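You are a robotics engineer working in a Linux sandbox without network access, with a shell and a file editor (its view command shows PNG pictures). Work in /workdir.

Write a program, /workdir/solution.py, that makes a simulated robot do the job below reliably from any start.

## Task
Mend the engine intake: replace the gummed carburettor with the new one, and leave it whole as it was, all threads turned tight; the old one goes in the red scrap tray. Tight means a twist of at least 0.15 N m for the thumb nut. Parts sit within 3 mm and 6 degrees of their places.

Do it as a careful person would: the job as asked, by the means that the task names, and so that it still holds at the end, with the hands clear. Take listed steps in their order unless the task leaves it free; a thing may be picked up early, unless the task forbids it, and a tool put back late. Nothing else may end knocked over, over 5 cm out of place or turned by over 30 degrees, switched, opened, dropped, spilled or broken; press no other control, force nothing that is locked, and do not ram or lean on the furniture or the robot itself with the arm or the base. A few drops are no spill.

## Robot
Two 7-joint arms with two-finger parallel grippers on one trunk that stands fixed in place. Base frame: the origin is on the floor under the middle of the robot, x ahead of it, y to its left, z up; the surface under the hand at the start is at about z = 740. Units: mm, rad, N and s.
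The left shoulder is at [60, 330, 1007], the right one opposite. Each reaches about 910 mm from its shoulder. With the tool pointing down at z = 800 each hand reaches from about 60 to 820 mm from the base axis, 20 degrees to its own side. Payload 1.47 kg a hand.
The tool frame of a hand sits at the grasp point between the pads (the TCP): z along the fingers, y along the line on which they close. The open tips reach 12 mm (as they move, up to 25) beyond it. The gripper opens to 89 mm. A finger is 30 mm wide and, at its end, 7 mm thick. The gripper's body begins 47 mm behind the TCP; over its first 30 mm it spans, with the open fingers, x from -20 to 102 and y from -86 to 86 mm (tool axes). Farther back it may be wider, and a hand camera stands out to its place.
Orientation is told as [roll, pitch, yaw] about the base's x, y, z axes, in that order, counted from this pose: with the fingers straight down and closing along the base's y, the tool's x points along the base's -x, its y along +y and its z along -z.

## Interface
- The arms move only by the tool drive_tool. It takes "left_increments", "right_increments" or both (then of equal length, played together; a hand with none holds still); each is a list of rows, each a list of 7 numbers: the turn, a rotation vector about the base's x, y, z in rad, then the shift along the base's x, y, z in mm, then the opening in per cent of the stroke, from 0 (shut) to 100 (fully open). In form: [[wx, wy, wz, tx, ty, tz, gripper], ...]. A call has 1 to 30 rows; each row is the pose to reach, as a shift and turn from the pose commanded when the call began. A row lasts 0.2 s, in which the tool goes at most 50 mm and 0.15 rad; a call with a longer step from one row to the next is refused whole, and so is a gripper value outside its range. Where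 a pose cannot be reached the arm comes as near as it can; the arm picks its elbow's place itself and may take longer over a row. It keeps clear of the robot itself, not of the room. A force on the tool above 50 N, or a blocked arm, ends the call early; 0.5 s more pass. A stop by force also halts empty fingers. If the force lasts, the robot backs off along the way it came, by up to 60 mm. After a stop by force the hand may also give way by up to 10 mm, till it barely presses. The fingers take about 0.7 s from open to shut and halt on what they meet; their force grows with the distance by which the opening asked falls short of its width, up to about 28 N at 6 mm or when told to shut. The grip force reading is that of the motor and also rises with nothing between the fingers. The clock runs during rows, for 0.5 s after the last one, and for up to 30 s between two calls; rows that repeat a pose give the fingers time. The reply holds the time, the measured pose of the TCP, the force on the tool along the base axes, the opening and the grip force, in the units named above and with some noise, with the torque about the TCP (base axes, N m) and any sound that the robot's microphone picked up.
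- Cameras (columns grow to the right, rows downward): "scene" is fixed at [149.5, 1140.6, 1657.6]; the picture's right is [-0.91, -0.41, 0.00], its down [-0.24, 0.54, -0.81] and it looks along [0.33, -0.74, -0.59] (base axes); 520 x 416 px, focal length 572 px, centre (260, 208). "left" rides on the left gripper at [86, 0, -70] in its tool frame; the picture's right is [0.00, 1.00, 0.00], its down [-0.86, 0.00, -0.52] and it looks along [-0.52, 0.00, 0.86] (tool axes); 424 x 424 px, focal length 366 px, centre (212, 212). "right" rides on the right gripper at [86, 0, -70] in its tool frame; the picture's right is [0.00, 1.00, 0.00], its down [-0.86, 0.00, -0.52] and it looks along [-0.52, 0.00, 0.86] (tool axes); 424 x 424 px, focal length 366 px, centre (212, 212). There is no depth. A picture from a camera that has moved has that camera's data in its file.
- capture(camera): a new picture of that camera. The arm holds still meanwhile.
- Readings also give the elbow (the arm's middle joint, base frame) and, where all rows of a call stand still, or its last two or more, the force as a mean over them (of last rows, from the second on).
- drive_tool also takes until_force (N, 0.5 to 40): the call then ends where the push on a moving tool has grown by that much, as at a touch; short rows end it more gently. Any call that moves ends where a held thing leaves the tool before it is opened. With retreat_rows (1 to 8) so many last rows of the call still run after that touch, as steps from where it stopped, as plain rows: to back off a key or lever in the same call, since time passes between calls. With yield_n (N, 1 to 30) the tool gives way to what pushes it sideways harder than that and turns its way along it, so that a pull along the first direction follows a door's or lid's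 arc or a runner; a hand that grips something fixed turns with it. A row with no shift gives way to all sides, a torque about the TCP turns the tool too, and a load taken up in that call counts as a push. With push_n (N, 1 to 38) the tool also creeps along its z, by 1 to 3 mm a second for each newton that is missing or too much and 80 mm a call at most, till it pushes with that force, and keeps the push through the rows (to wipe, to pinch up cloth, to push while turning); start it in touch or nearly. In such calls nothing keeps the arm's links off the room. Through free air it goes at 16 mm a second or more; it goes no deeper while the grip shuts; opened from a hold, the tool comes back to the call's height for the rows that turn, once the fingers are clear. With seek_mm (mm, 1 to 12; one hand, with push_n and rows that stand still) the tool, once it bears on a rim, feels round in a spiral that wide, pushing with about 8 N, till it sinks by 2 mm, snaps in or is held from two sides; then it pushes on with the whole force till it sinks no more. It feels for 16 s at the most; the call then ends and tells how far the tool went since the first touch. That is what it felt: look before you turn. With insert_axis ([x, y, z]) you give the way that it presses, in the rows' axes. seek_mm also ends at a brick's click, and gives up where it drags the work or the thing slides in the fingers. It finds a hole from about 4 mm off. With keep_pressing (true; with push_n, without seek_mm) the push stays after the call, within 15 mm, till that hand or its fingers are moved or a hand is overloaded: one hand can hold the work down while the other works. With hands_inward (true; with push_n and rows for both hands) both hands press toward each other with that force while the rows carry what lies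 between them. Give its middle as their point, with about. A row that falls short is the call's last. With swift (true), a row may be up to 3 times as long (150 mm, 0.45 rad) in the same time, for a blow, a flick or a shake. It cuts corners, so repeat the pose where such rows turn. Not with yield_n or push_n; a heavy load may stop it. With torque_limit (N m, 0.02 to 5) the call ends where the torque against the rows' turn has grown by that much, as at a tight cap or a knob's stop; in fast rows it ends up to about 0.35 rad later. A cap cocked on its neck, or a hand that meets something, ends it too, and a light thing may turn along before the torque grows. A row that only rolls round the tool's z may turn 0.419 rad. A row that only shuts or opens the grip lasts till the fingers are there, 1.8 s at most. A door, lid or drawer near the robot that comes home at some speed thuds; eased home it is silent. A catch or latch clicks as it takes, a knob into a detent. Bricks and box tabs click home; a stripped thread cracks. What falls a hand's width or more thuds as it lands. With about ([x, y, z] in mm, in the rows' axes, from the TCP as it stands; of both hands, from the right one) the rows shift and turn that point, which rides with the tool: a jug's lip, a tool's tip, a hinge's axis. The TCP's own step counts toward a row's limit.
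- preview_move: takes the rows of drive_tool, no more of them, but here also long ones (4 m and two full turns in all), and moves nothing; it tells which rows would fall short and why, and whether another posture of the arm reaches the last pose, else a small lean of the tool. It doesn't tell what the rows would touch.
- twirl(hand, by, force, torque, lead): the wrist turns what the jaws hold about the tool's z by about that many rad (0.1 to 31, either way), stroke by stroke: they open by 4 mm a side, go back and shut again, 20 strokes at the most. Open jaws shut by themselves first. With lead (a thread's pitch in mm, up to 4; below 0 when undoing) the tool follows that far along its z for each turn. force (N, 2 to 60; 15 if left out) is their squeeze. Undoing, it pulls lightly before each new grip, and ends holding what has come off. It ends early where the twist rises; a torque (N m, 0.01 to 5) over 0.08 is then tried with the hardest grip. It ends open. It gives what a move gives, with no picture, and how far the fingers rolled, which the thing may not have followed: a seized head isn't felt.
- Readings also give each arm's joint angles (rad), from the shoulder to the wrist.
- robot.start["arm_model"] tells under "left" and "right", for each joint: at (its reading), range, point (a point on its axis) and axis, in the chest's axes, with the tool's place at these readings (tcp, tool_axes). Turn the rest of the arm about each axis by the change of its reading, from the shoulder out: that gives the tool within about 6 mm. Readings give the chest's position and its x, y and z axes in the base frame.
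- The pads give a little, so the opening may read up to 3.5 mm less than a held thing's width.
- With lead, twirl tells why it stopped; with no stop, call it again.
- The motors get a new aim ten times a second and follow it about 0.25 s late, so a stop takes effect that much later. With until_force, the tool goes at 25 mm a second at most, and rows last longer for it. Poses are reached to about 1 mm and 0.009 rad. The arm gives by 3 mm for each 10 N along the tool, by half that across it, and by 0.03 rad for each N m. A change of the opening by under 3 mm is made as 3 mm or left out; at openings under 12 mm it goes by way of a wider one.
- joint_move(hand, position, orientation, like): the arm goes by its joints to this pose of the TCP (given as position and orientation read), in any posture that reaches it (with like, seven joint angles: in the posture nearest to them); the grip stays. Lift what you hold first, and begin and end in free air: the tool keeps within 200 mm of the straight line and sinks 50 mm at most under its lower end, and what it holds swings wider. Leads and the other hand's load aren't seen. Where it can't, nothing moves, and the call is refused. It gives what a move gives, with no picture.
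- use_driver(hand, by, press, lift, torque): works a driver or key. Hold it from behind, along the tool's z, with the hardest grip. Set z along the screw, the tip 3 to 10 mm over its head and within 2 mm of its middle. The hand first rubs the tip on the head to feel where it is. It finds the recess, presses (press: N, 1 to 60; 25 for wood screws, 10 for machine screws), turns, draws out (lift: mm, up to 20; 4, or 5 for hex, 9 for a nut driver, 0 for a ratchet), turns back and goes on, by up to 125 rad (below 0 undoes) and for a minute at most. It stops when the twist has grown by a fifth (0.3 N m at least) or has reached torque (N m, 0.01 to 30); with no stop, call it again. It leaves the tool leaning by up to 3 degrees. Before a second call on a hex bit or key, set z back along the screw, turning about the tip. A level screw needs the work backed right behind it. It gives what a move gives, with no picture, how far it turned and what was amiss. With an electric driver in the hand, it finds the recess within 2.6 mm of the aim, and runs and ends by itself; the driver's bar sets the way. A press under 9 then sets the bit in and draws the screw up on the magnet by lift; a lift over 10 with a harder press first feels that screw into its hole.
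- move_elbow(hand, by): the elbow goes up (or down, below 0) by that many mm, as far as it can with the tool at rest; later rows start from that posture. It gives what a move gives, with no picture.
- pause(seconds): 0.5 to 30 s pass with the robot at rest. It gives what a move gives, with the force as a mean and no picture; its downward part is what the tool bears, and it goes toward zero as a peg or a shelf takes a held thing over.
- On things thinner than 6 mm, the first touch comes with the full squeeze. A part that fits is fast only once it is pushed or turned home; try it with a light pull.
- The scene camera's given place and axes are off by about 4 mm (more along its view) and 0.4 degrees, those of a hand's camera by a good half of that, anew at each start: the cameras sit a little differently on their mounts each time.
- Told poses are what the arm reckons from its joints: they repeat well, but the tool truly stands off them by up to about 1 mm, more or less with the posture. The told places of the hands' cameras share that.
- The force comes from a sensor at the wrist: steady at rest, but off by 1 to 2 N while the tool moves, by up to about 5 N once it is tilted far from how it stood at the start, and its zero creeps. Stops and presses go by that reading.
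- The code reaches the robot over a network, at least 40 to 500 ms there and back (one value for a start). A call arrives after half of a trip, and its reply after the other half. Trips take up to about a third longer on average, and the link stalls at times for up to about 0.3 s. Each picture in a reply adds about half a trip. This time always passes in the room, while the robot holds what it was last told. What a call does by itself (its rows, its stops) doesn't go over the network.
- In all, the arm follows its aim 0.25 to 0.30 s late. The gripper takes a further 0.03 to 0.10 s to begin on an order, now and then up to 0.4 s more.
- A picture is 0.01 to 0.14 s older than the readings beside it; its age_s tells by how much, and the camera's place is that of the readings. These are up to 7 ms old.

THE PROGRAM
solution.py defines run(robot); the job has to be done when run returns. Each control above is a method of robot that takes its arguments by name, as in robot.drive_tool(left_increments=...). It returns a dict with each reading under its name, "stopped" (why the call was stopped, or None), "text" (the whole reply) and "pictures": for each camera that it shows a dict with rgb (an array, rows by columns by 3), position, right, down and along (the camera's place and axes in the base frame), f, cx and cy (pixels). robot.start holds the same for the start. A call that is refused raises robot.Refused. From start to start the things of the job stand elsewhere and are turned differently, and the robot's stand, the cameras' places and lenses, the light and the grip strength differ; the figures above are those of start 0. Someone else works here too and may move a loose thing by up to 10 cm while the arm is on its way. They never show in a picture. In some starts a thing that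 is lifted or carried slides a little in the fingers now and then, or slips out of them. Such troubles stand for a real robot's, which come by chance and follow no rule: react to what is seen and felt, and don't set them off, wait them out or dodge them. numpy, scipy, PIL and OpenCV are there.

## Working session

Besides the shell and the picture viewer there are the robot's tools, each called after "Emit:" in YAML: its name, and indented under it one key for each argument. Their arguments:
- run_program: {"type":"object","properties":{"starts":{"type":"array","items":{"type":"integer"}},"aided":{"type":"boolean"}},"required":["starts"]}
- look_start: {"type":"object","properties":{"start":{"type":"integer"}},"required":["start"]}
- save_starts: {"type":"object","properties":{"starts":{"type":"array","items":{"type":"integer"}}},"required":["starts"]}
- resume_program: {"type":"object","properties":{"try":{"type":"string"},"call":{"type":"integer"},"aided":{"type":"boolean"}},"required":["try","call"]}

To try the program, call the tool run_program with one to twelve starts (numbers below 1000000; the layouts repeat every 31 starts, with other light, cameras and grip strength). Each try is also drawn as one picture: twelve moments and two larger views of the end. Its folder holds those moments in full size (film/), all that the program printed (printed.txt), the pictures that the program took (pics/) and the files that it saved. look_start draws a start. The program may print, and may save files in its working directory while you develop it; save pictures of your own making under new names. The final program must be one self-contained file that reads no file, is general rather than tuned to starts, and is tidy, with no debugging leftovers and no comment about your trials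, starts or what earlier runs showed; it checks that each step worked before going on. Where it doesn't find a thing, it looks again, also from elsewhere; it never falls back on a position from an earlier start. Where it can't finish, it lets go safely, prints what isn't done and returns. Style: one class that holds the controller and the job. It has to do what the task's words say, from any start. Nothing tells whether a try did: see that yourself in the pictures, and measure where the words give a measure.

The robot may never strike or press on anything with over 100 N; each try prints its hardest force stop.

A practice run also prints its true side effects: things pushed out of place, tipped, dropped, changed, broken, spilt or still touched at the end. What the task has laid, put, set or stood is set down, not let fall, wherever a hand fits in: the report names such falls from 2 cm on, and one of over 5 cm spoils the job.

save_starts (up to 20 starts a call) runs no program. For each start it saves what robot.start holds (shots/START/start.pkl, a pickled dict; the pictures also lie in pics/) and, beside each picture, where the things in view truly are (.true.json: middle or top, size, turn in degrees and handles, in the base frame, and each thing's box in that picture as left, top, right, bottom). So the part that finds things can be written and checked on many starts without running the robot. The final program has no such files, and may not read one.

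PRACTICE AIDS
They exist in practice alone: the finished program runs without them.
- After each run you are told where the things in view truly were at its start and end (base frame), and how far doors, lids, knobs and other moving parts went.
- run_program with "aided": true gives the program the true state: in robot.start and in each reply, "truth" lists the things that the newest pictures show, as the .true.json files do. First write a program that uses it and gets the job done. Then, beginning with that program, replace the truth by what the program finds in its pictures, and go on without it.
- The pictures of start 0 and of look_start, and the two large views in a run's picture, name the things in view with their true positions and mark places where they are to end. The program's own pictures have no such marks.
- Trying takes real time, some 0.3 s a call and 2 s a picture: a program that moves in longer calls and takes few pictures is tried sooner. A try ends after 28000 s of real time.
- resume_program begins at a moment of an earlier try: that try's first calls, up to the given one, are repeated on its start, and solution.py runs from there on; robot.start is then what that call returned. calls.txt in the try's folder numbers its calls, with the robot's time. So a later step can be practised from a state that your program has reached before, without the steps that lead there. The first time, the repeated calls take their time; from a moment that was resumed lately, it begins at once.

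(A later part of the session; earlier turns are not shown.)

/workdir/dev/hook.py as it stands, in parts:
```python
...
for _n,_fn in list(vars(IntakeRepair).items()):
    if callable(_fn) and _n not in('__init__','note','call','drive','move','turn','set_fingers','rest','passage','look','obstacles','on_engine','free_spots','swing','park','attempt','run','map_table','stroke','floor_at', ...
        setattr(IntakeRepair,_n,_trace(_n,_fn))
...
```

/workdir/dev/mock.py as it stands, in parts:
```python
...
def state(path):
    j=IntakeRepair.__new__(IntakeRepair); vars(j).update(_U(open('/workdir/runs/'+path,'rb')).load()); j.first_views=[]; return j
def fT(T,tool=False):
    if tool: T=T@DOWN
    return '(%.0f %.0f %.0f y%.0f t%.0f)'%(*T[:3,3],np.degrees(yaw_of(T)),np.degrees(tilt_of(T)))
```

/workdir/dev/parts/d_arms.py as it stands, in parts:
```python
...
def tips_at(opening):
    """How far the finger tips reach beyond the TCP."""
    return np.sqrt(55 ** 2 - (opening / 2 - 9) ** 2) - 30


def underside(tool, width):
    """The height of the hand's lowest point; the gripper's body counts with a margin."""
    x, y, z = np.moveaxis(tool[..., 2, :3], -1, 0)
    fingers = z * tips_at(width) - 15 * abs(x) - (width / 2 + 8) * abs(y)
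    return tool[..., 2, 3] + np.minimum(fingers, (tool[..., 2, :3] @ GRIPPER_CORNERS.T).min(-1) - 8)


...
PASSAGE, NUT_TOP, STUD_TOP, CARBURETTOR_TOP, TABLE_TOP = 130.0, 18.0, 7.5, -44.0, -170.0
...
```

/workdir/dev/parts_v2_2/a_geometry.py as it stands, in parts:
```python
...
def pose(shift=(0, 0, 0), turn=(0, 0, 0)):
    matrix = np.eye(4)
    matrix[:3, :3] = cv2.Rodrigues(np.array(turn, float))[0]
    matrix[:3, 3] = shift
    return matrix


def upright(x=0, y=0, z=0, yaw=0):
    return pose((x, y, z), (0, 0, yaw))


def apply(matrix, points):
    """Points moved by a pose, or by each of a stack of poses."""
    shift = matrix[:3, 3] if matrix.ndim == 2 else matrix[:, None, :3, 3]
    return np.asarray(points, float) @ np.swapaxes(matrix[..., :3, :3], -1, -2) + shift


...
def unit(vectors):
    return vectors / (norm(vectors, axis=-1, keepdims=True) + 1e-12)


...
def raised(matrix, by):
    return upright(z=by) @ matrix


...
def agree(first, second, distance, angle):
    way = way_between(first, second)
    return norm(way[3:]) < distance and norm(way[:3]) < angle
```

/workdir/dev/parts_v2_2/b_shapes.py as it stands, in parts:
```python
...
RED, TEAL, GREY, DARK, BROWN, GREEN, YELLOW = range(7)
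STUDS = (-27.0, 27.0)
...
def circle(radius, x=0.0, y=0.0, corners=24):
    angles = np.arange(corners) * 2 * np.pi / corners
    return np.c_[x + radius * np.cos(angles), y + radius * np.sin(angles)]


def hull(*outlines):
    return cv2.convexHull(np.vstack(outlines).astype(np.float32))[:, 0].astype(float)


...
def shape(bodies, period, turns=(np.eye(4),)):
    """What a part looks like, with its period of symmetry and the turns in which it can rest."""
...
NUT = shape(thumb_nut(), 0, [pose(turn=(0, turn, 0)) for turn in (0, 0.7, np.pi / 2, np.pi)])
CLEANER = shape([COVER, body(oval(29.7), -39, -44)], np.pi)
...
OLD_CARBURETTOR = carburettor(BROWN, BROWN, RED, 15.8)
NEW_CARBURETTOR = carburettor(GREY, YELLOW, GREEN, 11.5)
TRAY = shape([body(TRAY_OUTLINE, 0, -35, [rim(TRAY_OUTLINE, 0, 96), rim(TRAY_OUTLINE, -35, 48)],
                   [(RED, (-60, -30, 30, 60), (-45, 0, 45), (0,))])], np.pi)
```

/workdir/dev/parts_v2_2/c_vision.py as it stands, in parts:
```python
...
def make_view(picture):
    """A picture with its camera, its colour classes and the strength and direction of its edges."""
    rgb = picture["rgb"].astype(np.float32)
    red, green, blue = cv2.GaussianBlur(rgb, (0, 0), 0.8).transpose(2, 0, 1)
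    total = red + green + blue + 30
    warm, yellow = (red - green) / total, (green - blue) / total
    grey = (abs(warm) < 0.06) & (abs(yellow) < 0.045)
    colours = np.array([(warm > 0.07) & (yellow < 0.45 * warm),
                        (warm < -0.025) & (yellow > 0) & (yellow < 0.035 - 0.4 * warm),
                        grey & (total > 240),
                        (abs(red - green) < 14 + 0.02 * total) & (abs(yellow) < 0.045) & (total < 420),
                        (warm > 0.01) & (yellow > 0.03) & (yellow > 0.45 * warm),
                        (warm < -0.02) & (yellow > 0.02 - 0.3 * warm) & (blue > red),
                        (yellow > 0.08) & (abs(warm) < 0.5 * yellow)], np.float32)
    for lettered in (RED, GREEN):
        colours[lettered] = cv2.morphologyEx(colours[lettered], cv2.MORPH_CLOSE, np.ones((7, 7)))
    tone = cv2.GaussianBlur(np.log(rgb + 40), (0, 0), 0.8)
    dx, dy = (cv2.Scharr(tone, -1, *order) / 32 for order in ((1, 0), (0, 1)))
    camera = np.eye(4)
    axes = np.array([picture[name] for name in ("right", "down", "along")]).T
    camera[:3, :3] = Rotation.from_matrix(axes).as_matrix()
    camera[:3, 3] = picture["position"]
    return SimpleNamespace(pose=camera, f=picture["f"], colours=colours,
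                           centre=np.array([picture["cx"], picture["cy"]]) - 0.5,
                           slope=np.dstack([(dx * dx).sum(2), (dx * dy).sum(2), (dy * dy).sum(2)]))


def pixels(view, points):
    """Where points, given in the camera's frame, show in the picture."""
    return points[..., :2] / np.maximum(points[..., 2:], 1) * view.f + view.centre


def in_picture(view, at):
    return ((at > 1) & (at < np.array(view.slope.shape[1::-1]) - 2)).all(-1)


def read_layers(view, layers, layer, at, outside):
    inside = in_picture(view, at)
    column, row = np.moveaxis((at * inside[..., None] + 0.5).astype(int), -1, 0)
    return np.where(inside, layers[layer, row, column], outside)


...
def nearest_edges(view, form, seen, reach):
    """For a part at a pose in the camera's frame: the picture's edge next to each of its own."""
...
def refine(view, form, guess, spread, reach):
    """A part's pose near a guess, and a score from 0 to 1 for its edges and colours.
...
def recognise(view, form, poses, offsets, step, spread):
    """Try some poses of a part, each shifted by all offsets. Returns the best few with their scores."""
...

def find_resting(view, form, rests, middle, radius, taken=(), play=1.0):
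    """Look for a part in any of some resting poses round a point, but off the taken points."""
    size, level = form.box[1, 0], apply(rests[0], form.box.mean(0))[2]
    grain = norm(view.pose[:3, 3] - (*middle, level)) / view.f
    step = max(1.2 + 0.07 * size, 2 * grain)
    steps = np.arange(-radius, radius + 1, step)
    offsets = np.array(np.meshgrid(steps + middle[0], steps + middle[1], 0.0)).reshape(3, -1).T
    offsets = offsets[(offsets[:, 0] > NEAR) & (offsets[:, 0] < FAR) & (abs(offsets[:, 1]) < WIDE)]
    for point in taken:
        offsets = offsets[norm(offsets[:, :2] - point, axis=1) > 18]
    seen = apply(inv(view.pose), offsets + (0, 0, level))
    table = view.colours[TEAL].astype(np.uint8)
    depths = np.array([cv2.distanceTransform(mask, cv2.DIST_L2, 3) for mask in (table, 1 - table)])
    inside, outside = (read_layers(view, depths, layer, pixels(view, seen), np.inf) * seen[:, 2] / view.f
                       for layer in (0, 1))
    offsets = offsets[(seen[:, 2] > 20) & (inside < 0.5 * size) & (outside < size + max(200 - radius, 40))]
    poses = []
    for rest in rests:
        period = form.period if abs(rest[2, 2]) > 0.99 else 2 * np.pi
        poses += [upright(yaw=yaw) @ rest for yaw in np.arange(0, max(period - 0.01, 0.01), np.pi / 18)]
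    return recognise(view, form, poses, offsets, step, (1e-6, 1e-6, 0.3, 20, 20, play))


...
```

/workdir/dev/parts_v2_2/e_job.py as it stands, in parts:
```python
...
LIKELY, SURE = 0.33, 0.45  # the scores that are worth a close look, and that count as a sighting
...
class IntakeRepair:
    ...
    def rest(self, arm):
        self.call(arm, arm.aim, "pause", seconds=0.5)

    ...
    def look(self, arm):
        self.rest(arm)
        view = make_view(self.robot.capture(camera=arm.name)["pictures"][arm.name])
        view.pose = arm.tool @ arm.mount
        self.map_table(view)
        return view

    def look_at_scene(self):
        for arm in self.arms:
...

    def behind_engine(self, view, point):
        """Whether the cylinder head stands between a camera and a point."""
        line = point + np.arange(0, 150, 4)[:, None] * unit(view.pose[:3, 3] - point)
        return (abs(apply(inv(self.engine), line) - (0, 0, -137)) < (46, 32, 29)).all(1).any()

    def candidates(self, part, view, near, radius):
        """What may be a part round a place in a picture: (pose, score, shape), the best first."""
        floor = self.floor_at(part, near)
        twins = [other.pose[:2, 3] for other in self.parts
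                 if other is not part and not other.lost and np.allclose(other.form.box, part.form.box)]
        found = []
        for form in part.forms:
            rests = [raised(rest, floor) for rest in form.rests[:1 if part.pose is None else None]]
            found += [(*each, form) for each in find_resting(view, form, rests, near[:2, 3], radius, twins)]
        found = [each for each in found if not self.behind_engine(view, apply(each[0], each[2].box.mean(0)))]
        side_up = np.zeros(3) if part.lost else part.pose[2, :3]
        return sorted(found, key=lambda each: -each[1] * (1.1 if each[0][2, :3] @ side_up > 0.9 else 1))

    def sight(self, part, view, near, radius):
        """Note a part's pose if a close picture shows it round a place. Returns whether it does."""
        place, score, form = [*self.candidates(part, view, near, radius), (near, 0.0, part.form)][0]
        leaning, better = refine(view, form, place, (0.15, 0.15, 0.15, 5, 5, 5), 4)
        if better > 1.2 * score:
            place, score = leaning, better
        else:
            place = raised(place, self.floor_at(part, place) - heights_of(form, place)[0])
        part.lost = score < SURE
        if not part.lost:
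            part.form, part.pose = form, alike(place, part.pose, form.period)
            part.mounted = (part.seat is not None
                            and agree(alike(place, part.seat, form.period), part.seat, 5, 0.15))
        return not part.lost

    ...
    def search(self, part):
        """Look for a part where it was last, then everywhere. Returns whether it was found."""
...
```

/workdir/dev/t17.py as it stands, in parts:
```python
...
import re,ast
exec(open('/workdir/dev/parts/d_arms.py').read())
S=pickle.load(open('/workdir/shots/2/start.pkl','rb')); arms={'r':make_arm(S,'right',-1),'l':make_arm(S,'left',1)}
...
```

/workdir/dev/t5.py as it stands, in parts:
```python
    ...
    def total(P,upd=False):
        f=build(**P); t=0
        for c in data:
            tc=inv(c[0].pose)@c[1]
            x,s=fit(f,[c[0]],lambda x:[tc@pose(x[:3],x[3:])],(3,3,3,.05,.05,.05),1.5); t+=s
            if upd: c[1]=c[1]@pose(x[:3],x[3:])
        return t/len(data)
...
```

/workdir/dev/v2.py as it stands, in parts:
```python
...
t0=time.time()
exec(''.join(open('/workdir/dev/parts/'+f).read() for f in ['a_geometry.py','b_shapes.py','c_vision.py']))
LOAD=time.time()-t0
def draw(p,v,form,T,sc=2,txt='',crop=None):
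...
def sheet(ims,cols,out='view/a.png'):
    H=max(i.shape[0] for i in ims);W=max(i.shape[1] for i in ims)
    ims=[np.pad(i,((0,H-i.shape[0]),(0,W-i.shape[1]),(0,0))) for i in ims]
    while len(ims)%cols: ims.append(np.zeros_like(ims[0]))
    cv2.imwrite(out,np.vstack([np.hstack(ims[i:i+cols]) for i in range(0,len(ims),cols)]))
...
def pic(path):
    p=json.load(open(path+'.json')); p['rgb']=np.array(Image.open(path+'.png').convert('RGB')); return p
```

View /workdir/view/a.png

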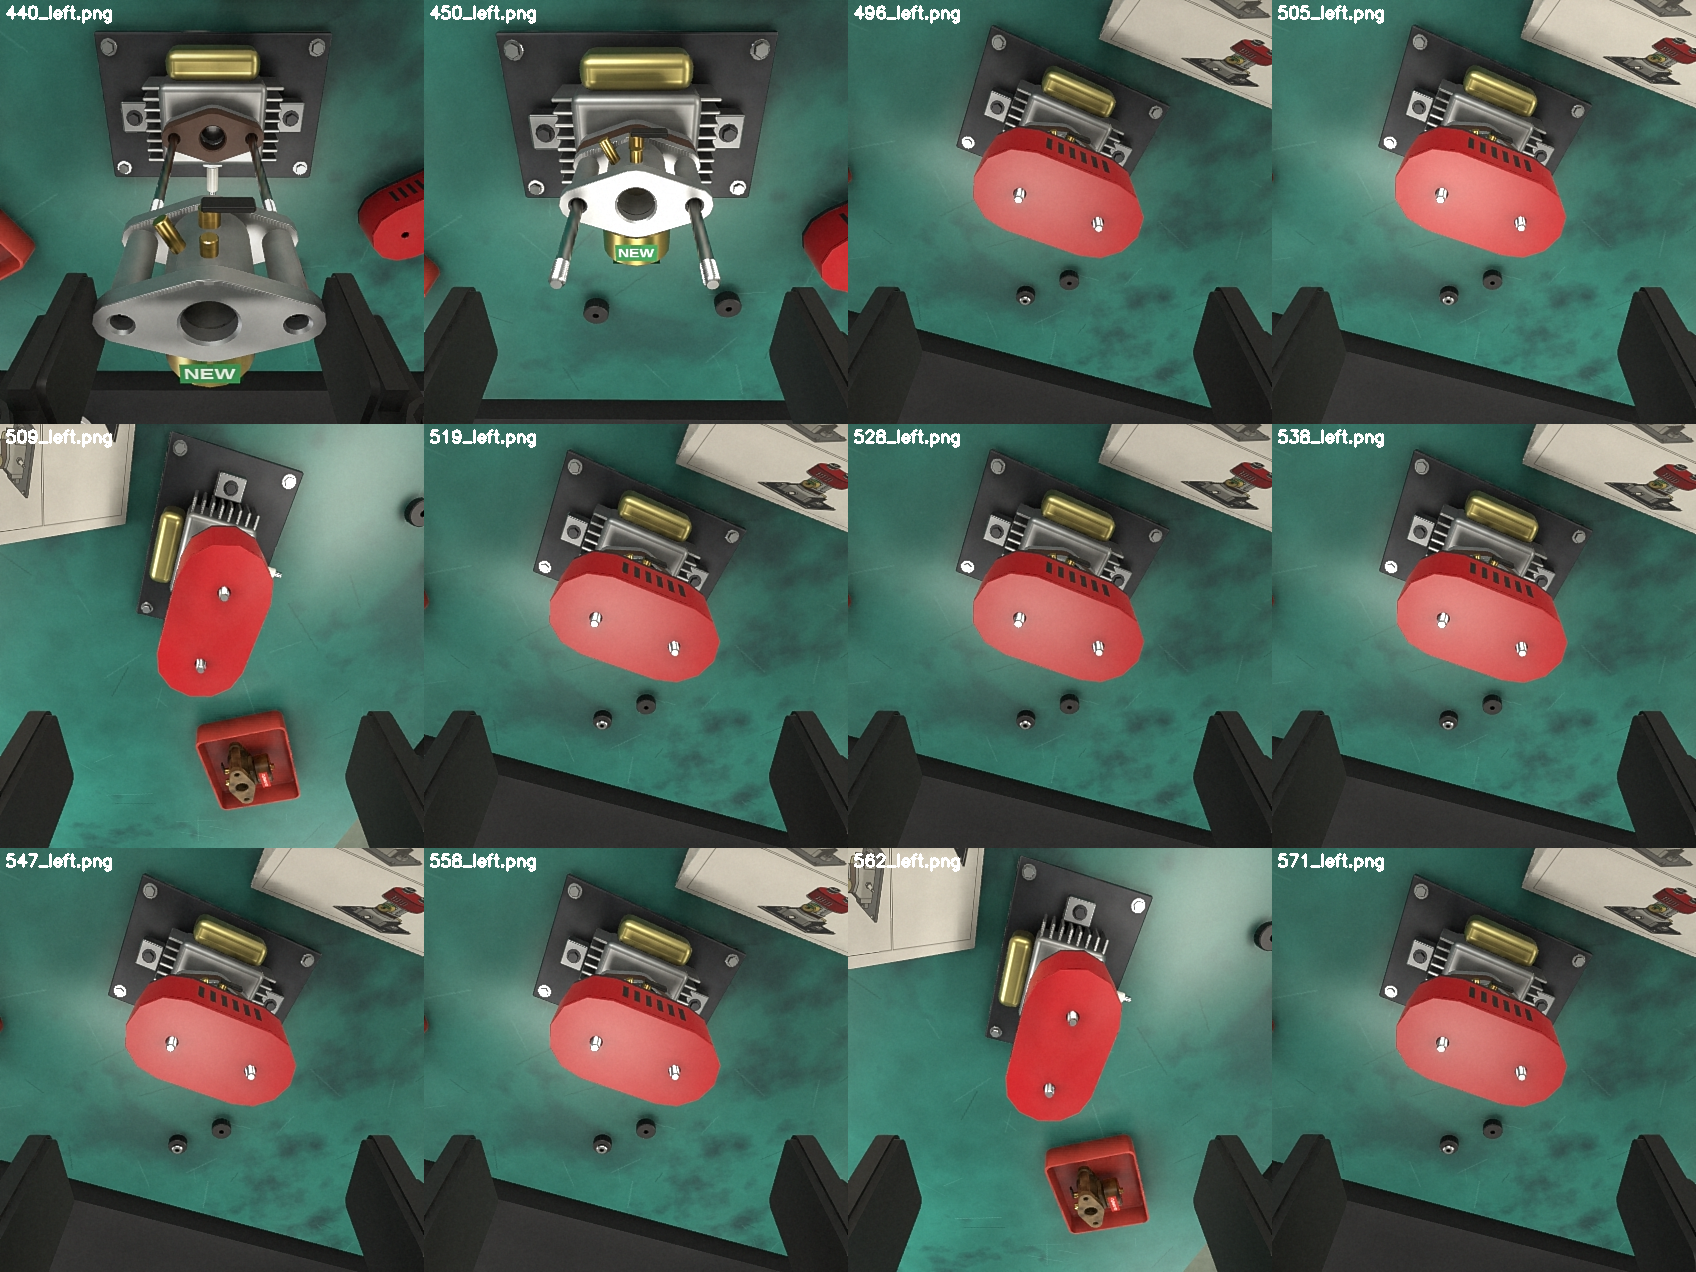

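```bash
cd /workdir/dev && cp -r parts parts_v2_3 && python3 - <<'E'
import re
def sub(f,a,b):
    s=open('parts/'+f).read(); assert s.count(a)==1,(f,a,s.count(a)); open('parts/'+f,'w').write(s.replace(a,b))
sub('c_vision.py','''def find_resting(view, form, rests, middle, radius, taken=(), play=1.0):
    """Look for a part in any of some resting poses round a point, but off the taken points."""
''','''def stands_alone(view, seen, radius):
    """Whether places in the camera's frame are mostly ringed by the table, the tray or the cover."""
    at = pixels(view, seen[:, None] + np.c_[circle(radius, corners=12), np.zeros(12)])
    return sum(read_layers(view, view.colours, colour, at, 0.25) for colour in (TEAL, RED)).mean(1) > 0.55


def find_resting(view, form, rests, middle, radius, taken=(), play=1.0, alone=False):
    """Look for a part in any of some resting poses round a point, but off the taken points."""
''')
sub('c_vision.py','''    offsets = offsets[(seen[:, 2] > 20) & (inside < 0.5 * size) & (outside < size + max(200 - radius, 40))]
''','''    possible = (seen[:, 2] > 20) & (inside < 0.5 * size) & (outside < size + max(200 - radius, 40))
    if alone:
        possible[possible] = stands_alone(view, seen[possible], 1.6 * size)
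''')
sub('c_vision.py','''    return recognise(view, form, poses, offsets, step, (1e-6, 1e-6, 0.3, 20, 20, play))''','''    return recognise(view, form, poses, offsets[possible], step, (1e-6, 1e-6, 0.3, 20, 20, play))''')
sub('e_job.py','''    def behind_engine(self, view, point):
        """Whether the cylinder head stands between a camera and a point."""
        line = point + np.arange(0, 150, 4)[:, None] * unit(view.pose[:3, 3] - point)
        return (abs(apply(inv(self.engine), line) - (0, 0, -137)) < (46, 32, 29)).all(1).any()
''','''    def plausible(self, view, point):
        """Whether a thing seen at a point neither hovers beside the intake nor lies behind the engine."""
        line = apply(inv(self.engine), point + np.arange(0, 150, 4)[:, None] * unit(view.pose[:3, 3] - point))
        x, y, z = abs(line[0] - (0, 0, TABLE_TOP))
        hovers = z > 70 and np.hypot(max(x - STUDS[1], 0), y) > 28
        return not hovers and not (abs(line - (0, 0, -137)) < (46, 32, 29)).all(1).any()
''')
sub('e_job.py','''            found += [(*each, form) for each in find_resting(view, form, rests, near[:2, 3], radius, twins)]
        found = [each for each in found if not self.behind_engine(view, apply(each[0], each[2].box.mean(0)))]
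''','''            sightings = find_resting(view, form, rests, near[:2, 3], radius, twins, alone=form is NUT)
            if form is NUT:  # among other dark things only its round faces give a nut away
                faces = [rest for rest in rests if abs(rest[2, 2]) > 0.99]
                sightings += find_resting(view, form, faces, near[:2, 3], radius, twins)
            found += [(place, score, form) for place, score in sightings
                      if self.plausible(view, apply(place, form.box.mean(0)))]
''')
sub('e_job.py','''        if better > 1.2 * score:
''','''        if better > 1.2 * max(score, SURE):
''')
E
sed -i "s/'behind_engine'/'plausible'/" hook.py
cat > t21.py <<'E'
from mock import *
from v2 import pic,sheet
# nut search on the pictures of 025_start20 after the slip
j=state('025_start20/state_437.pkl'); nut=j.nuts[0]; true=np.array([337,32])
print(j.nuts[1].pose[:2,3]); seenp=[]
for f in sorted(glob.glob('/workdir/runs/025_start20/pics/*.png')):
    n=int(f.split('/')[-1][:3])
    if n<496 or n>900: continue
    v=make_view(pic(f[:-4])); eye,along=v.pose[:3,3],v.pose[:3,2]
    if any(agree(v.pose,p,15,0.1) for p in seenp): continue
    seenp.append(v.pose)
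    at=pixels(v,apply(inv(v.pose),np.r_[true,749]))
    if (len(seenp)%2)!=int(sys.argv[1]): continue
    d=(j.table-eye[2])/along[2]; t0=time.time()
    c=j.candidates(nut,v,pose(eye+along*d),min(0.8*d,750))
    print(f[-13:-4],'IN ' if in_picture(v,at) else 'out','z%.0f'%eye[2],*[('*' if norm(T[:2,3]-true)<15 else '')+fT(T)+'%.2f'%s for T,s,_ in c[:4]],'%.1fs'%(time.time()-t0),flush=True)
    if eye[2]<1200:
        c=j.candidates(nut,v,raised(j.engine,18),60)
        print('      top',*[fT(T)+'%.2f'%s for T,s,_ in c[:3]]) if c else 0
E
(python3 t21.py 0 > /tmp/a0.txt 2>&1 &); python3 t21.py 1; sleep 8; cat /tmp/a0.txt
```

```text
[388.28 -10.18]
/496_left IN  z1112 *(335 31 740 y14 t180)0.82 *(335 31 740 y14 t180)0.82 *(340 32 758 y-6 t0)0.70 *(340 32 758 y-6 t0)0.70 2.5s
/509_left out z1111 (730 369 753 y157 t90)0.62 (747 364 753 y-15 t90)0.58 (572 -9 753 y-91 t90)0.57 (752 379 753 y-11 t90)0.49 3.9s
/533_left IN  z1055 (462 1 759 y108 t90)0.53 (458 174 758 y-107 t90)0.50 (435 -8 758 y110 t90)0.47 (435 -8 758 y110 t90)0.47 4.7s
      top (597 41 922 y-69 t90)0.32 (570 25 924 y-79 t90)0.30 (592 52 923 y116 t90)0.28
/551_left out z1055 (575 143 740 y-153 t180)0.67 (787 230 752 y110 t90)0.60 (844 269 752 y114 t90)0.60 (939 311 753 y113 t90)0.48 1.9s
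      top (547 118 910 y173 t180)0.13
/594_left IN  z1048 (399 -32 753 y-69 t90)0.65 (390 185 753 y-110 t90)0.60 (251 257 752 y-110 t90)0.55 (395 202 753 y71 t90)0.46 4.3s
      top (551 35 923 y-71 t90)0.55 (559 38 922 y-71 t90)0.54 (578 35 921 y-68 t90)0.38
/664_left out z1049 (311 235 752 y-126 t90)0.61 (702 372 753 y-10 t90)0.59 (687 376 752 y166 t90)0.56 (587 32 758 y-2 t0)0.51 2.5s
/671_left IN  z1110 *(338 33 740 y90 t180)0.81 *(338 33 740 y90 t180)0.81 *(339 32 759 y-12 t0)0.73 *(339 32 759 y-12 t0)0.73 3.2s
      top (559 130 922 y157 t90)0.77 (547 102 923 y158 t90)0.64 (560 131 922 y157 t90)0.49
/679_left out z1110 (972 318 753 y94 t90)0.63 (971 318 753 y94 t90)0.62 (972 318 753 y93 t90)0.62 (976 301 753 y-77 t90)0.57 1.2s
688_right out z1111 (573 18 740 y0 t180)0.64 (778 -421 752 y-145 t90)0.59 (775 -417 752 y-145 t90)0.58 (791 -439 753 y-144 t90)0.58 1.2s
      top (583 22 922 y-43 t90)0.14 (574 28 928 y-110 t40)0.12 (590 30 923 y-41 t90)0.09
696_right out z1110 (421 -610 759 y-80 t40)0.62 (501 -569 752 y-11 t90)0.61 (308 -608 759 y-95 t40)0.60 (500 -575 753 y175 t90)0.60 2.4s
/725_left out z1110 (467 -132 759 y179 t90)0.58 (573 138 746 y-90 t180)0.58 (873 90 759 y-111 t90)0.56 (484 -131 759 y-9 t90)0.55 2.1s
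/736_left out z1110 (718 -164 753 y8 t90)0.54 (575 136 758 y0 t0)0.54 (717 -159 753 y8 t90)0.53 (718 -167 753 y8 t90)0.53 1.3s
749_right out z1110 (841 -414 753 y-141 t90)0.57 (836 -408 753 y-142 t90)0.57 (825 -394 752 y-142 t90)0.56 (819 -387 752 y-141 t90)0.55 0.9s
/759_left out z944 (780 321 752 y148 t90)0.49 (797 311 752 y-35 t90)0.42 (894 90 751 y79 t90)0.41 (892 72 752 y-102 t90)0.41 1.2s
772_right out z946 (513 -164 752 y125 t90)0.52 (510 -166 752 y-59 t90)0.44 (622 -1 740 y-14 t180)0.42 (521 -160 752 y-55 t90)0.40 1.6s
782_right out z946 (712 2 740 y148 t180)0.47 (628 77 752 y1 t90)0.44 (634 1 753 y1 t90)0.43 (634 -4 753 y3 t90)0.42 0.6s
792_right out z1110 (574 16 740 y90 t180)0.74 (840 169 753 y-69 t90)0.63 (581 34 740 y90 t180)0.59 (845 173 753 y-62 t90)0.57 2.3s
/803_left IN  z1049 *(335 31 740 y0 t180)0.81 *(335 31 740 y0 t180)0.81 (333 167 752 y74 t90)0.59 (333 167 752 y74 t90)0.58 2.5s
/828_left out z871 (541 188 760 y67 t90)0.38 (545 135 764 y-0 t0)0.35 (559 180 759 y68 t90)0.34 (559 180 759 y68 t90)0.34 0.8s
848_right out z944 (634 2 752 y5 t90)0.52 (634 -3 752 y3 t90)0.51 (654 97 751 y4 t90)0.49 (653 110 753 y4 t90)0.44 0.7s
/860_left out z1110 (575 17 740 y-173 t180)0.63 (810 250 753 y133 t90)0.46 (622 -3 740 y166 t180)0.42 (622 -13 752 y-90 t90)0.40 1.6s
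[388.28 -10.18]
/500_left out z1054 (888 248 753 y114 t90)0.67 (888 248 753 y115 t90)0.67 (821 204 753 y111 t90)0.64 (821 204 753 y112 t90)0.50 2.2s
/514_left out z1064 (575 14 740 y-166 t180)0.57 (841 202 753 y115 t90)0.55 (841 202 753 y115 t90)0.55 (782 160 753 y109 t90)0.54 2.3s
/542_left out z1055 (856 214 753 y109 t90)0.58 (796 180 752 y107 t90)0.58 (856 214 753 y109 t90)0.58 (699 -39 740 y-7 t180)0.48 2.1s
/576_left out z1044 (887 256 753 y113 t90)0.66 (887 256 753 y113 t90)0.66 (822 214 752 y110 t90)0.66 (870 10 753 y-105 t90)0.62 1.8s
/659_left out z1110 (573 138 746 y35 t180)0.57 (453 -157 759 y-13 t90)0.57 (853 36 759 y-115 t90)0.55 (435 -163 759 y177 t90)0.53 2.3s
667_scene IN  z1595 (567 761 758 y87 t40)0.71 (743 761 758 y85 t40)0.68 (600 760 758 y82 t40)0.68 (611 760 758 y84 t40)0.67 1.0s
/675_left out z1110 (522 588 757 y11 t90)0.60 (520 162 743 y4 t180)0.59 (520 162 743 y4 t180)0.59 (522 588 757 y11 t90)0.59 1.4s
/683_left out z1110 (699 -33 740 y180 t180)0.52 (958 -37 752 y78 t90)0.48 (522 159 739 y180 t180)0.48 (522 159 739 y-178 t180)0.48 1.6s
692_right out z1110 (665 -705 752 y-165 t90)0.63 (674 -684 752 y13 t90)0.62 (911 -366 740 y90 t180)0.61 (963 -291 758 y-25 t0)0.58 1.6s
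700_right IN  z1110 *(336 32 740 y14 t180)0.89 *(336 32 740 y14 t180)0.89 *(337 33 759 y1 t0)0.78 *(337 33 759 y1 t0)0.78 3.6s
/729_left out z951 (911 135 751 y-111 t90)0.62 (911 135 751 y-111 t90)0.62 (931 127 753 y-110 t90)0.56 (904 132 752 y-110 t90)0.54 0.8s
742_right out z945 (768 -105 758 y3 t0)0.47 (768 -110 758 y11 t0)0.45 (807 -7 758 y-9 t0)0.44 (690 -11 758 y-13 t0)0.43 0.7s
/754_left out z944 (930 170 752 y-108 t90)0.54 (930 170 752 y-108 t90)0.54 (951 165 752 y-106 t90)0.42 (951 165 752 y-106 t90)0.42 0.8s
/766_left out z1110 (679 -173 752 y-174 t90)0.64 (658 -138 753 y-178 t90)0.64 (679 -179 752 y-175 t90)0.59 (676 -137 753 y-2 t90)0.57 1.0s
777_right out z946 (516 -200 752 y91 t90)0.62 (521 -200 752 y91 t90)0.51 (503 -202 753 y95 t90)0.45 (558 26 758 y7 t0)0.45 1.9s
787_right out z885 (559 22 757 y-8 t0)0.51 (557 -112 738 y0 t180)0.49 (577 -10 753 y-91 t90)0.47 (613 -53 752 y102 t90)0.46 1.7s
/798_left out z1044 (729 210 759 y157 t90)0.62 (743 206 759 y-22 t90)0.58 (374 148 758 y43 t90)0.51 (571 20 746 y90 t180)0.50 2.9s
      top (547 116 910 y90 t180)0.10 (578 126 910 y90 t180)0.09 (586 116 911 y90 t180)0.09
/823_left IN  z860 (563 144 762 y-1 t0)0.53 (544 145 765 y167 t40)0.51 (560 144 746 y-166 t180)0.51 (564 144 744 y180 t180)0.42 1.4s
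/843_left out z1109 (578 15 740 y-90 t180)0.57 (906 -104 753 y73 t90)0.50 (584 32 757 y11 t0)0.50 (914 -106 753 y72 t90)0.48 2.3s
854_right out z913 (689 59 752 y-118 t90)0.51 (696 56 750 y-119 t90)0.49 (689 -37 753 y-87 t90)0.48 (666 -7 753 y90 t90)0.45 1.5s
```

```bash
cd /workdir/dev && cat > t22.py <<'E'
from mock import *
from v2 import pic,sheet,draw
j=state('025_start20/state_437.pkl'); nut=j.nuts[0]; ims=[]
for n,top in (('496_left',0),('500_left',0),('509_left',0),('551_left',0),('594_left',0),('594_left',1),('671_left',1),('667_scene',0),('696_right',0),('692_right',0),('729_left',0),('777_right',0),('792_right',0),('766_left',0),('823_left',0),('848_right',0)):
    p=pic('/workdir/runs/025_start20/pics/'+n); v=make_view(p); eye,along=v.pose[:3,3],v.pose[:3,2]; d=(j.table-eye[2])/along[2]
    c=j.candidates(nut,v,raised(j.engine,18),60) if top else j.candidates(nut,v,pose(eye+along*d),min(0.8*d,750))
    im=draw(p,v,NUT,c[0][0],4,'%s %.2f'%(n,c[0][1]),300); ims.append(im)
sheet(ims,4,'/workdir/view/a.png')
E
python3 t22.py
```

```text
(no output)
```

View /workdir/view/a.png

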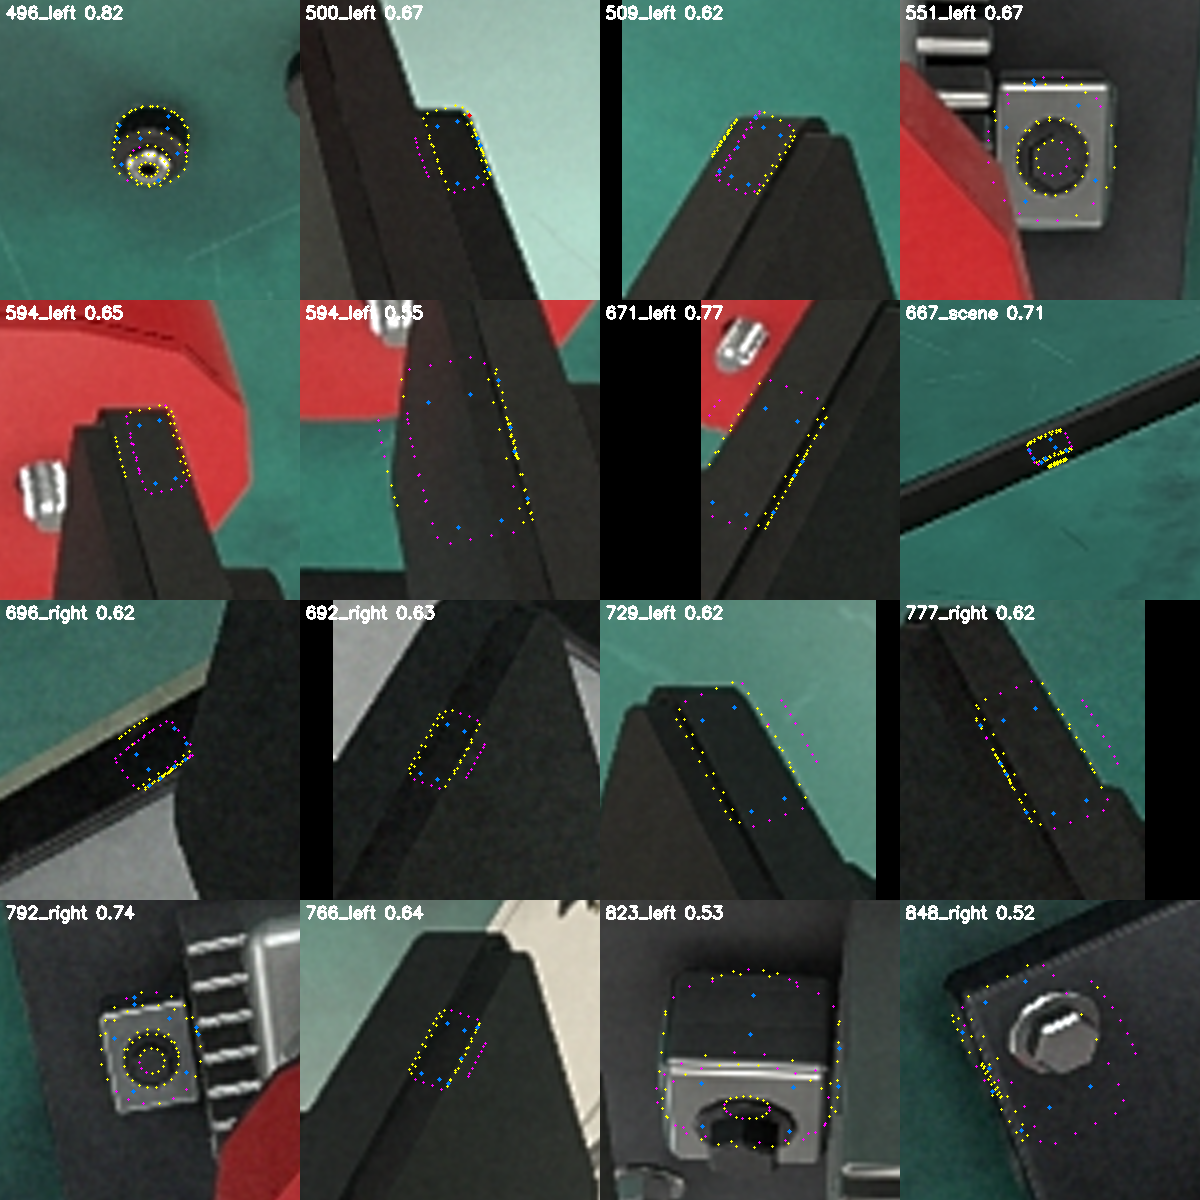

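```bash
cd /workdir/dev && cat > t23.py <<'E'
from mock import *
from v2 import pic,sheet,draw
import re,collections
from scipy.linalg import eigh
F={'thumb nut':NUT,'new carb':NEW_CARBURETTOR,'gummed':OLD_CARBURETTOR,'tray':TRAY,'air cleaner':CLEANER}
res=collections.defaultdict(list)
for run in sorted(glob.glob('/workdir/runs/02[45]_*')):
    pics=[f[:-4] for f in sorted(glob.glob(run+'/pics/*.png')) if not f.split('/')[-1].startswith('000')]
    L=open(run+'/log.txt').read().split('\n'); ncap=sum(' capture ' in l for l in L)
    if ncap!=len(pics): print(run,ncap,len(pics)); continue
    for l in L:
        if m:=re.search(r'capture \w+ (\d+)',l): k=int(m[1])-1
        if '> sight' in l: name=next((n for n in F if n in l),None)
        if (m:=re.search(r'< sight True \((\S+) (\S+) (\S+) y(\S+) t(\S+)\)',l)) and name and float(m[5])<1:
            if 'start20' in run and int(l.split('#')[1].split()[0])>437: continue
            v=make_view(pic(pics[k])); T=upright(*map(float,m.groups()[:3]),np.radians(float(m[4]))); form=F[name]
            T,s=refine(v,form,T,(1e-6,1e-6,0.3,20,20,1),4)
            _,_,ac,w=nearest_edges(v,form,inv(v.pose)@T,1)
            lo=eigh((ac.T*w)@ac,ac.T@ac)[0][0]
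            res[name].append((s,s*lo/w.mean()))
for n,r in res.items():
    r=np.array(r); print(n,len(r),'old',np.percentile(r[:,0],[0,5,50]),'new',np.percentile(r[:,1],[0,5,50]))
E
python3 t23.py
```

```text
new carb 51 old [0.16 0.4  0.68] new [0.14 0.28 0.67]
tray 36 old [0.57 0.66 0.77] new [0.38 0.49 0.71]
thumb nut 44 old [0.63 0.64 0.73] new [0.59 0.61 0.71]
air cleaner 44 old [0.64 0.72 0.82] new [0.62 0.7  0.78]
gummed 65 old [0.2  0.35 0.67] new [0.16 0.3  0.63]
```

```bash
cd /workdir/dev && python3 - <<'E'
def sub(f,a,b):
    s=open('parts/'+f).read(); assert s.count(a)==1,(f,a,s.count(a)); open('parts/'+f,'w').write(s.replace(a,b))
sub('c_vision.py','''    return SimpleNamespace(pose=camera, f=picture["f"], colours=colours,
''','''    return SimpleNamespace(pose=camera, f=picture["f"], colours=colours,
                           usable=np.pad(np.ones_like(total[2:-2, 2:-2], np.uint8), 2),
''')
sub('c_vision.py','''def in_picture(view, at):
    return ((at > 1) & (at < np.array(view.slope.shape[1::-1]) - 2)).all(-1)


def read_layers(view, layers, layer, at, outside):
    inside = in_picture(view, at)
    column, row = np.moveaxis((at * inside[..., None] + 0.5).astype(int), -1, 0)
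    return np.where(inside, layers[layer, row, column], outside)
''','''def blank_out(view, corners):
    """Leave out what a convex thing covers. Its corners are given in the camera's frame."""
    cv2.fillConvexPoly(view.usable, hull(pixels(view, corners)).round().astype(np.int32), 0)


def row_and_column(view, at):
    return tuple(np.clip(at[..., 1 - axis] + 0.5, 0, size - 1).astype(int)
                 for axis, size in enumerate(view.usable.shape))


def in_picture(view, at):
    return view.usable[row_and_column(view, at)] > 0


def read_layers(view, layers, layer, at, outside):
    row, column = row_and_column(view, at)
    return np.where(view.usable[row, column], layers[layer, row, column], outside)
''')
sub('d_arms.py','''def underside(tool, width):''','''def finger_corners(opening, side):
    return [(x, side * (opening / 2 + y), z) for x in (-16, 16)
            for y, z in ((-1, tips_at(opening) + 1), (9, tips_at(opening) + 1), (-1, -47), (32, -47))]


def underside(tool, width):''')
sub('e_job.py','''        view.pose = arm.tool @ arm.mount
''','''        view.pose = arm.tool @ arm.mount
        if not arm.load:
            for side in (-1, 1):
                blank_out(view, apply(inv(arm.mount), finger_corners(arm.width, side)))
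''')
E
cat >> mock.py <<'E'
def hand_view(j,path,width=89):
    from v2 import pic
    p=pic(path); v=make_view(p)
    for a in j.arms:
        if path.endswith(a.name):
            for side in (-1,1): blank_out(v,apply(inv(a.mount),finger_corners(width,side)))
    return p,v
E
cat > t22.py <<'E'
from mock import *
from v2 import pic,sheet
import re
ims=[]
for run,st in (('025_start20','state_437.pkl'),('025_start65','state_214.pkl')):
    j=state(run+'/'+st); pics=[f[:-4] for f in sorted(glob.glob('/workdir/runs/'+run+'/pics/*.png')) if not f.split('/')[-1].startswith('000')]
    ws={}
    for l in open('/workdir/runs/'+run+'/log.txt'):
        if m:=re.search(r' w (\S+) q',l): w=float(m[1])
        if m:=re.search(r'capture (\w+) (\d+)',l):
            if m[1]!='scene': ws.setdefault((m[1],round(w/8)),(int(m[2])-1,w))
    for k,w in ws.values():
        p,v=hand_view(j,pics[k],w); im=p['rgb'][:,:,::-1].copy(); im=np.clip(im*1.6,0,255).astype(np.uint8)
        cs,_=cv2.findContours(1-v.usable,cv2.RETR_LIST,cv2.CHAIN_APPROX_NONE); cv2.drawContours(im,cs,-1,(0,255,255),1); cv2.putText(im,'%.0f'%w,(5,18),0,0.55,(255,255,255),2); ims.append(im)
sheet(ims[:12],4,'/workdir/view/a.png')
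E
python3 t22.py
```

```text
(no output)
```

View /workdir/view/a.png

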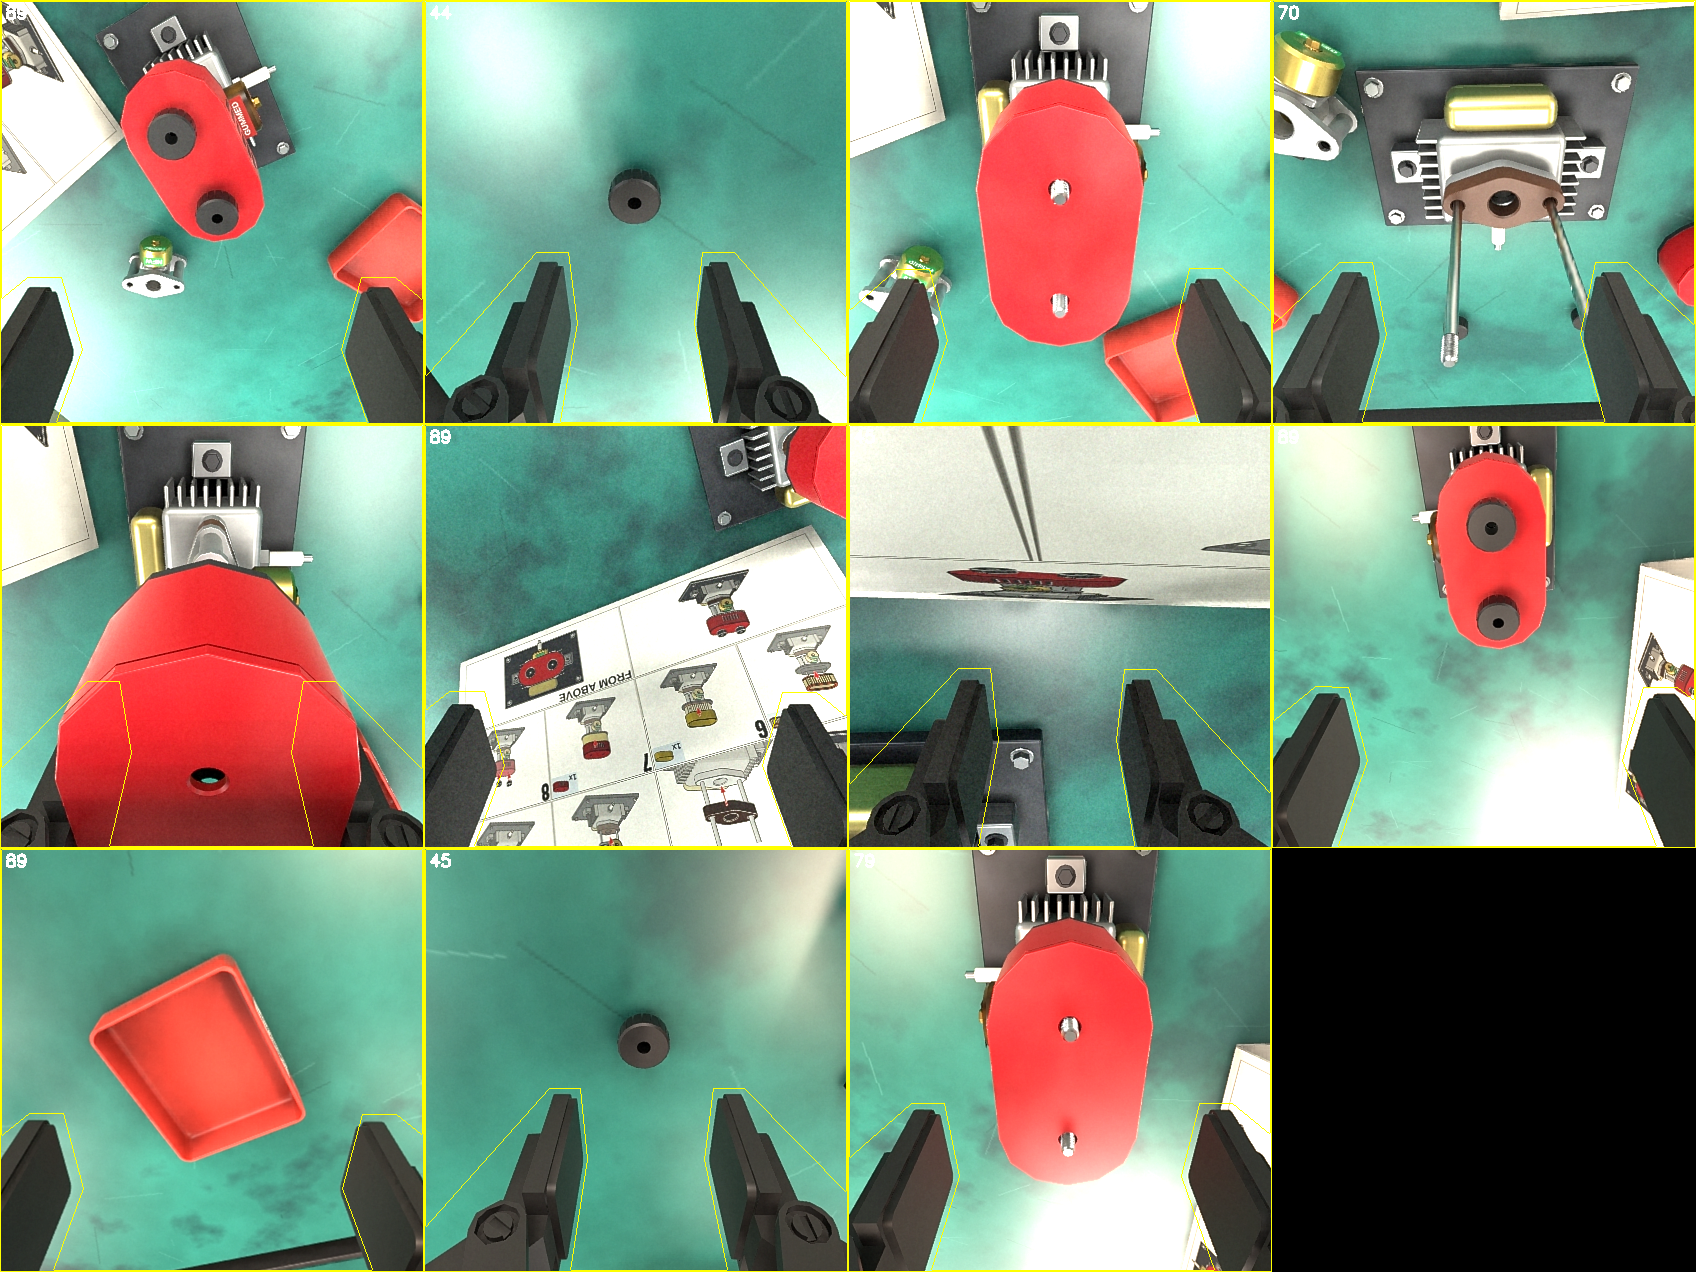

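```bash
cd /workdir/dev && sed -i 's/(-1, -47), (32, -47))/(-1, -47), (28, -47))/' parts/d_arms.py && cat >> mock.py <<'E'
import re
def captures(run):
    "list of (path, call number, width, following log lines) of a run's captures"
    pics=[f[:-4] for f in sorted(glob.glob('/workdir/runs/'+run+'/pics/*.png')) if not f.split('/')[-1].startswith('000')]
    out=[]; w=89
    for l in open('/workdir/runs/'+run+'/log.txt'):
        if m:=re.search(r' w (\S+) q',l): w=float(m[1])
        if m:=re.search(r'#(\d+) +capture (\w+) (\d+)',l): out.append((pics[int(m[3])-1],int(m[1]),w,[]))
        elif out: out[-1][3].append(l)
    return out
E
cat > t23.py <<'E'
from mock import *
import collections
from scipy.linalg import eigh
F={'thumb nut':NUT,'new carb':NEW_CARBURETTOR,'gummed':OLD_CARBURETTOR,'tray':TRAY,'air cleaner':CLEANER}
res=collections.defaultdict(list); j=state('025_start20/state_437.pkl')
for run in sorted(glob.glob('/workdir/runs/02[45]_*')):
    run=run.split('/')[-1]
    for path,n,w,L in captures(run):
        if 'start20' in run and n>437: continue
        for l in L:
            if '> sight' in l: name=next((n for n in F if n in l),None)
            if m:=re.search(r'~ cand .*?\((\S+) (\S+) (\S+) y(\S+) t(\S+)\)([\d.]+)/',l): c=m
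            if '< sight True' in l and name and float(c[5])<1:
                p,v=hand_view(j,path,w); T=upright(*map(float,c.groups()[:3]),np.radians(float(c[4]))); form=F[name]
                T,s=refine(v,form,T,(1e-6,1e-6,0.3,20,20,1),3)
                _,_,ac,ww=nearest_edges(v,form,inv(v.pose)@T,1)
                lo=eigh((ac.T*ww)@ac,ac.T@ac)[0][0]
                res[name].append((float(c[6]),s,s*lo/ww.mean()))
                if res[name][-1][2]<0.5: print(run,path[-9:],name,np.round(res[name][-1],2))
for n,r in res.items():
    r=np.array(r); print(n,len(r),*[np.percentile(r[:,k],[0,5,50]) for k in range(3)])
E
python3 t23.py
```

```text
024_start7 195_right air cleaner [0.83 0.48 0.43]
024_start7 319_right air cleaner [0.83 0.51 0.48]
025_start16 /221_left tray [0.81 0.67 0.49]
025_start16 239_right gummed [0.67 0.38 0.36]
025_start20 /300_left tray [0.7  0.65 0.43]
025_start20 /432_left new carb [0.73 0.23 0.21]
025_start21 /240_left tray [0.67 0.68 0.49]
025_start21 /451_left tray [0.67 0.67 0.47]
025_start23 213_right gummed [0.63 0.44 0.37]
025_start23 226_right gummed [0.7  0.47 0.34]
025_start24 227_right gummed [0.67 0.4  0.37]
025_start24 240_right gummed [0.66 0.48 0.45]
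025_start24 296_right new carb [0.68 0.4  0.38]
025_start24 313_right new carb [0.66 0.38 0.36]
025_start25 /222_left gummed [0.71 0.32 0.31]
025_start25 /236_left gummed [0.68 0.3  0.29]
025_start25 /253_left new carb [0.68 0.34 0.31]
025_start25 /272_left new carb [0.75 0.23 0.21]
025_start25 /289_left new carb [0.67 0.3  0.29]
025_start65 /194_left air cleaner [0.81 0.39 0.3 ]
025_start65 /208_left air cleaner [0.92 0.18 0.06]
025_start65 /227_left gummed [0.69 0.27 0.17]
025_start65 /241_left gummed [0.8  0.29 0.17]
025_start65 /260_left new carb [0.76 0.26 0.2 ]
025_start65 /273_left new carb [0.7  0.37 0.2 ]
new carb 51 [0.54 0.59 0.69] [0.23 0.28 0.68] [0.2  0.21 0.66]
tray 45 [0.47 0.61 0.76] [0.56 0.6  0.76] [0.43 0.49 0.68]
thumb nut 44 [0.59 0.62 0.73] [0.58 0.62 0.74] [0.57 0.6  0.71]
air cleaner 44 [0.72 0.76 0.83] [0.18 0.49 0.81] [0.06 0.44 0.77]
gummed 65 [0.53 0.57 0.67] [0.27 0.33 0.67] [0.17 0.32 0.63]
```

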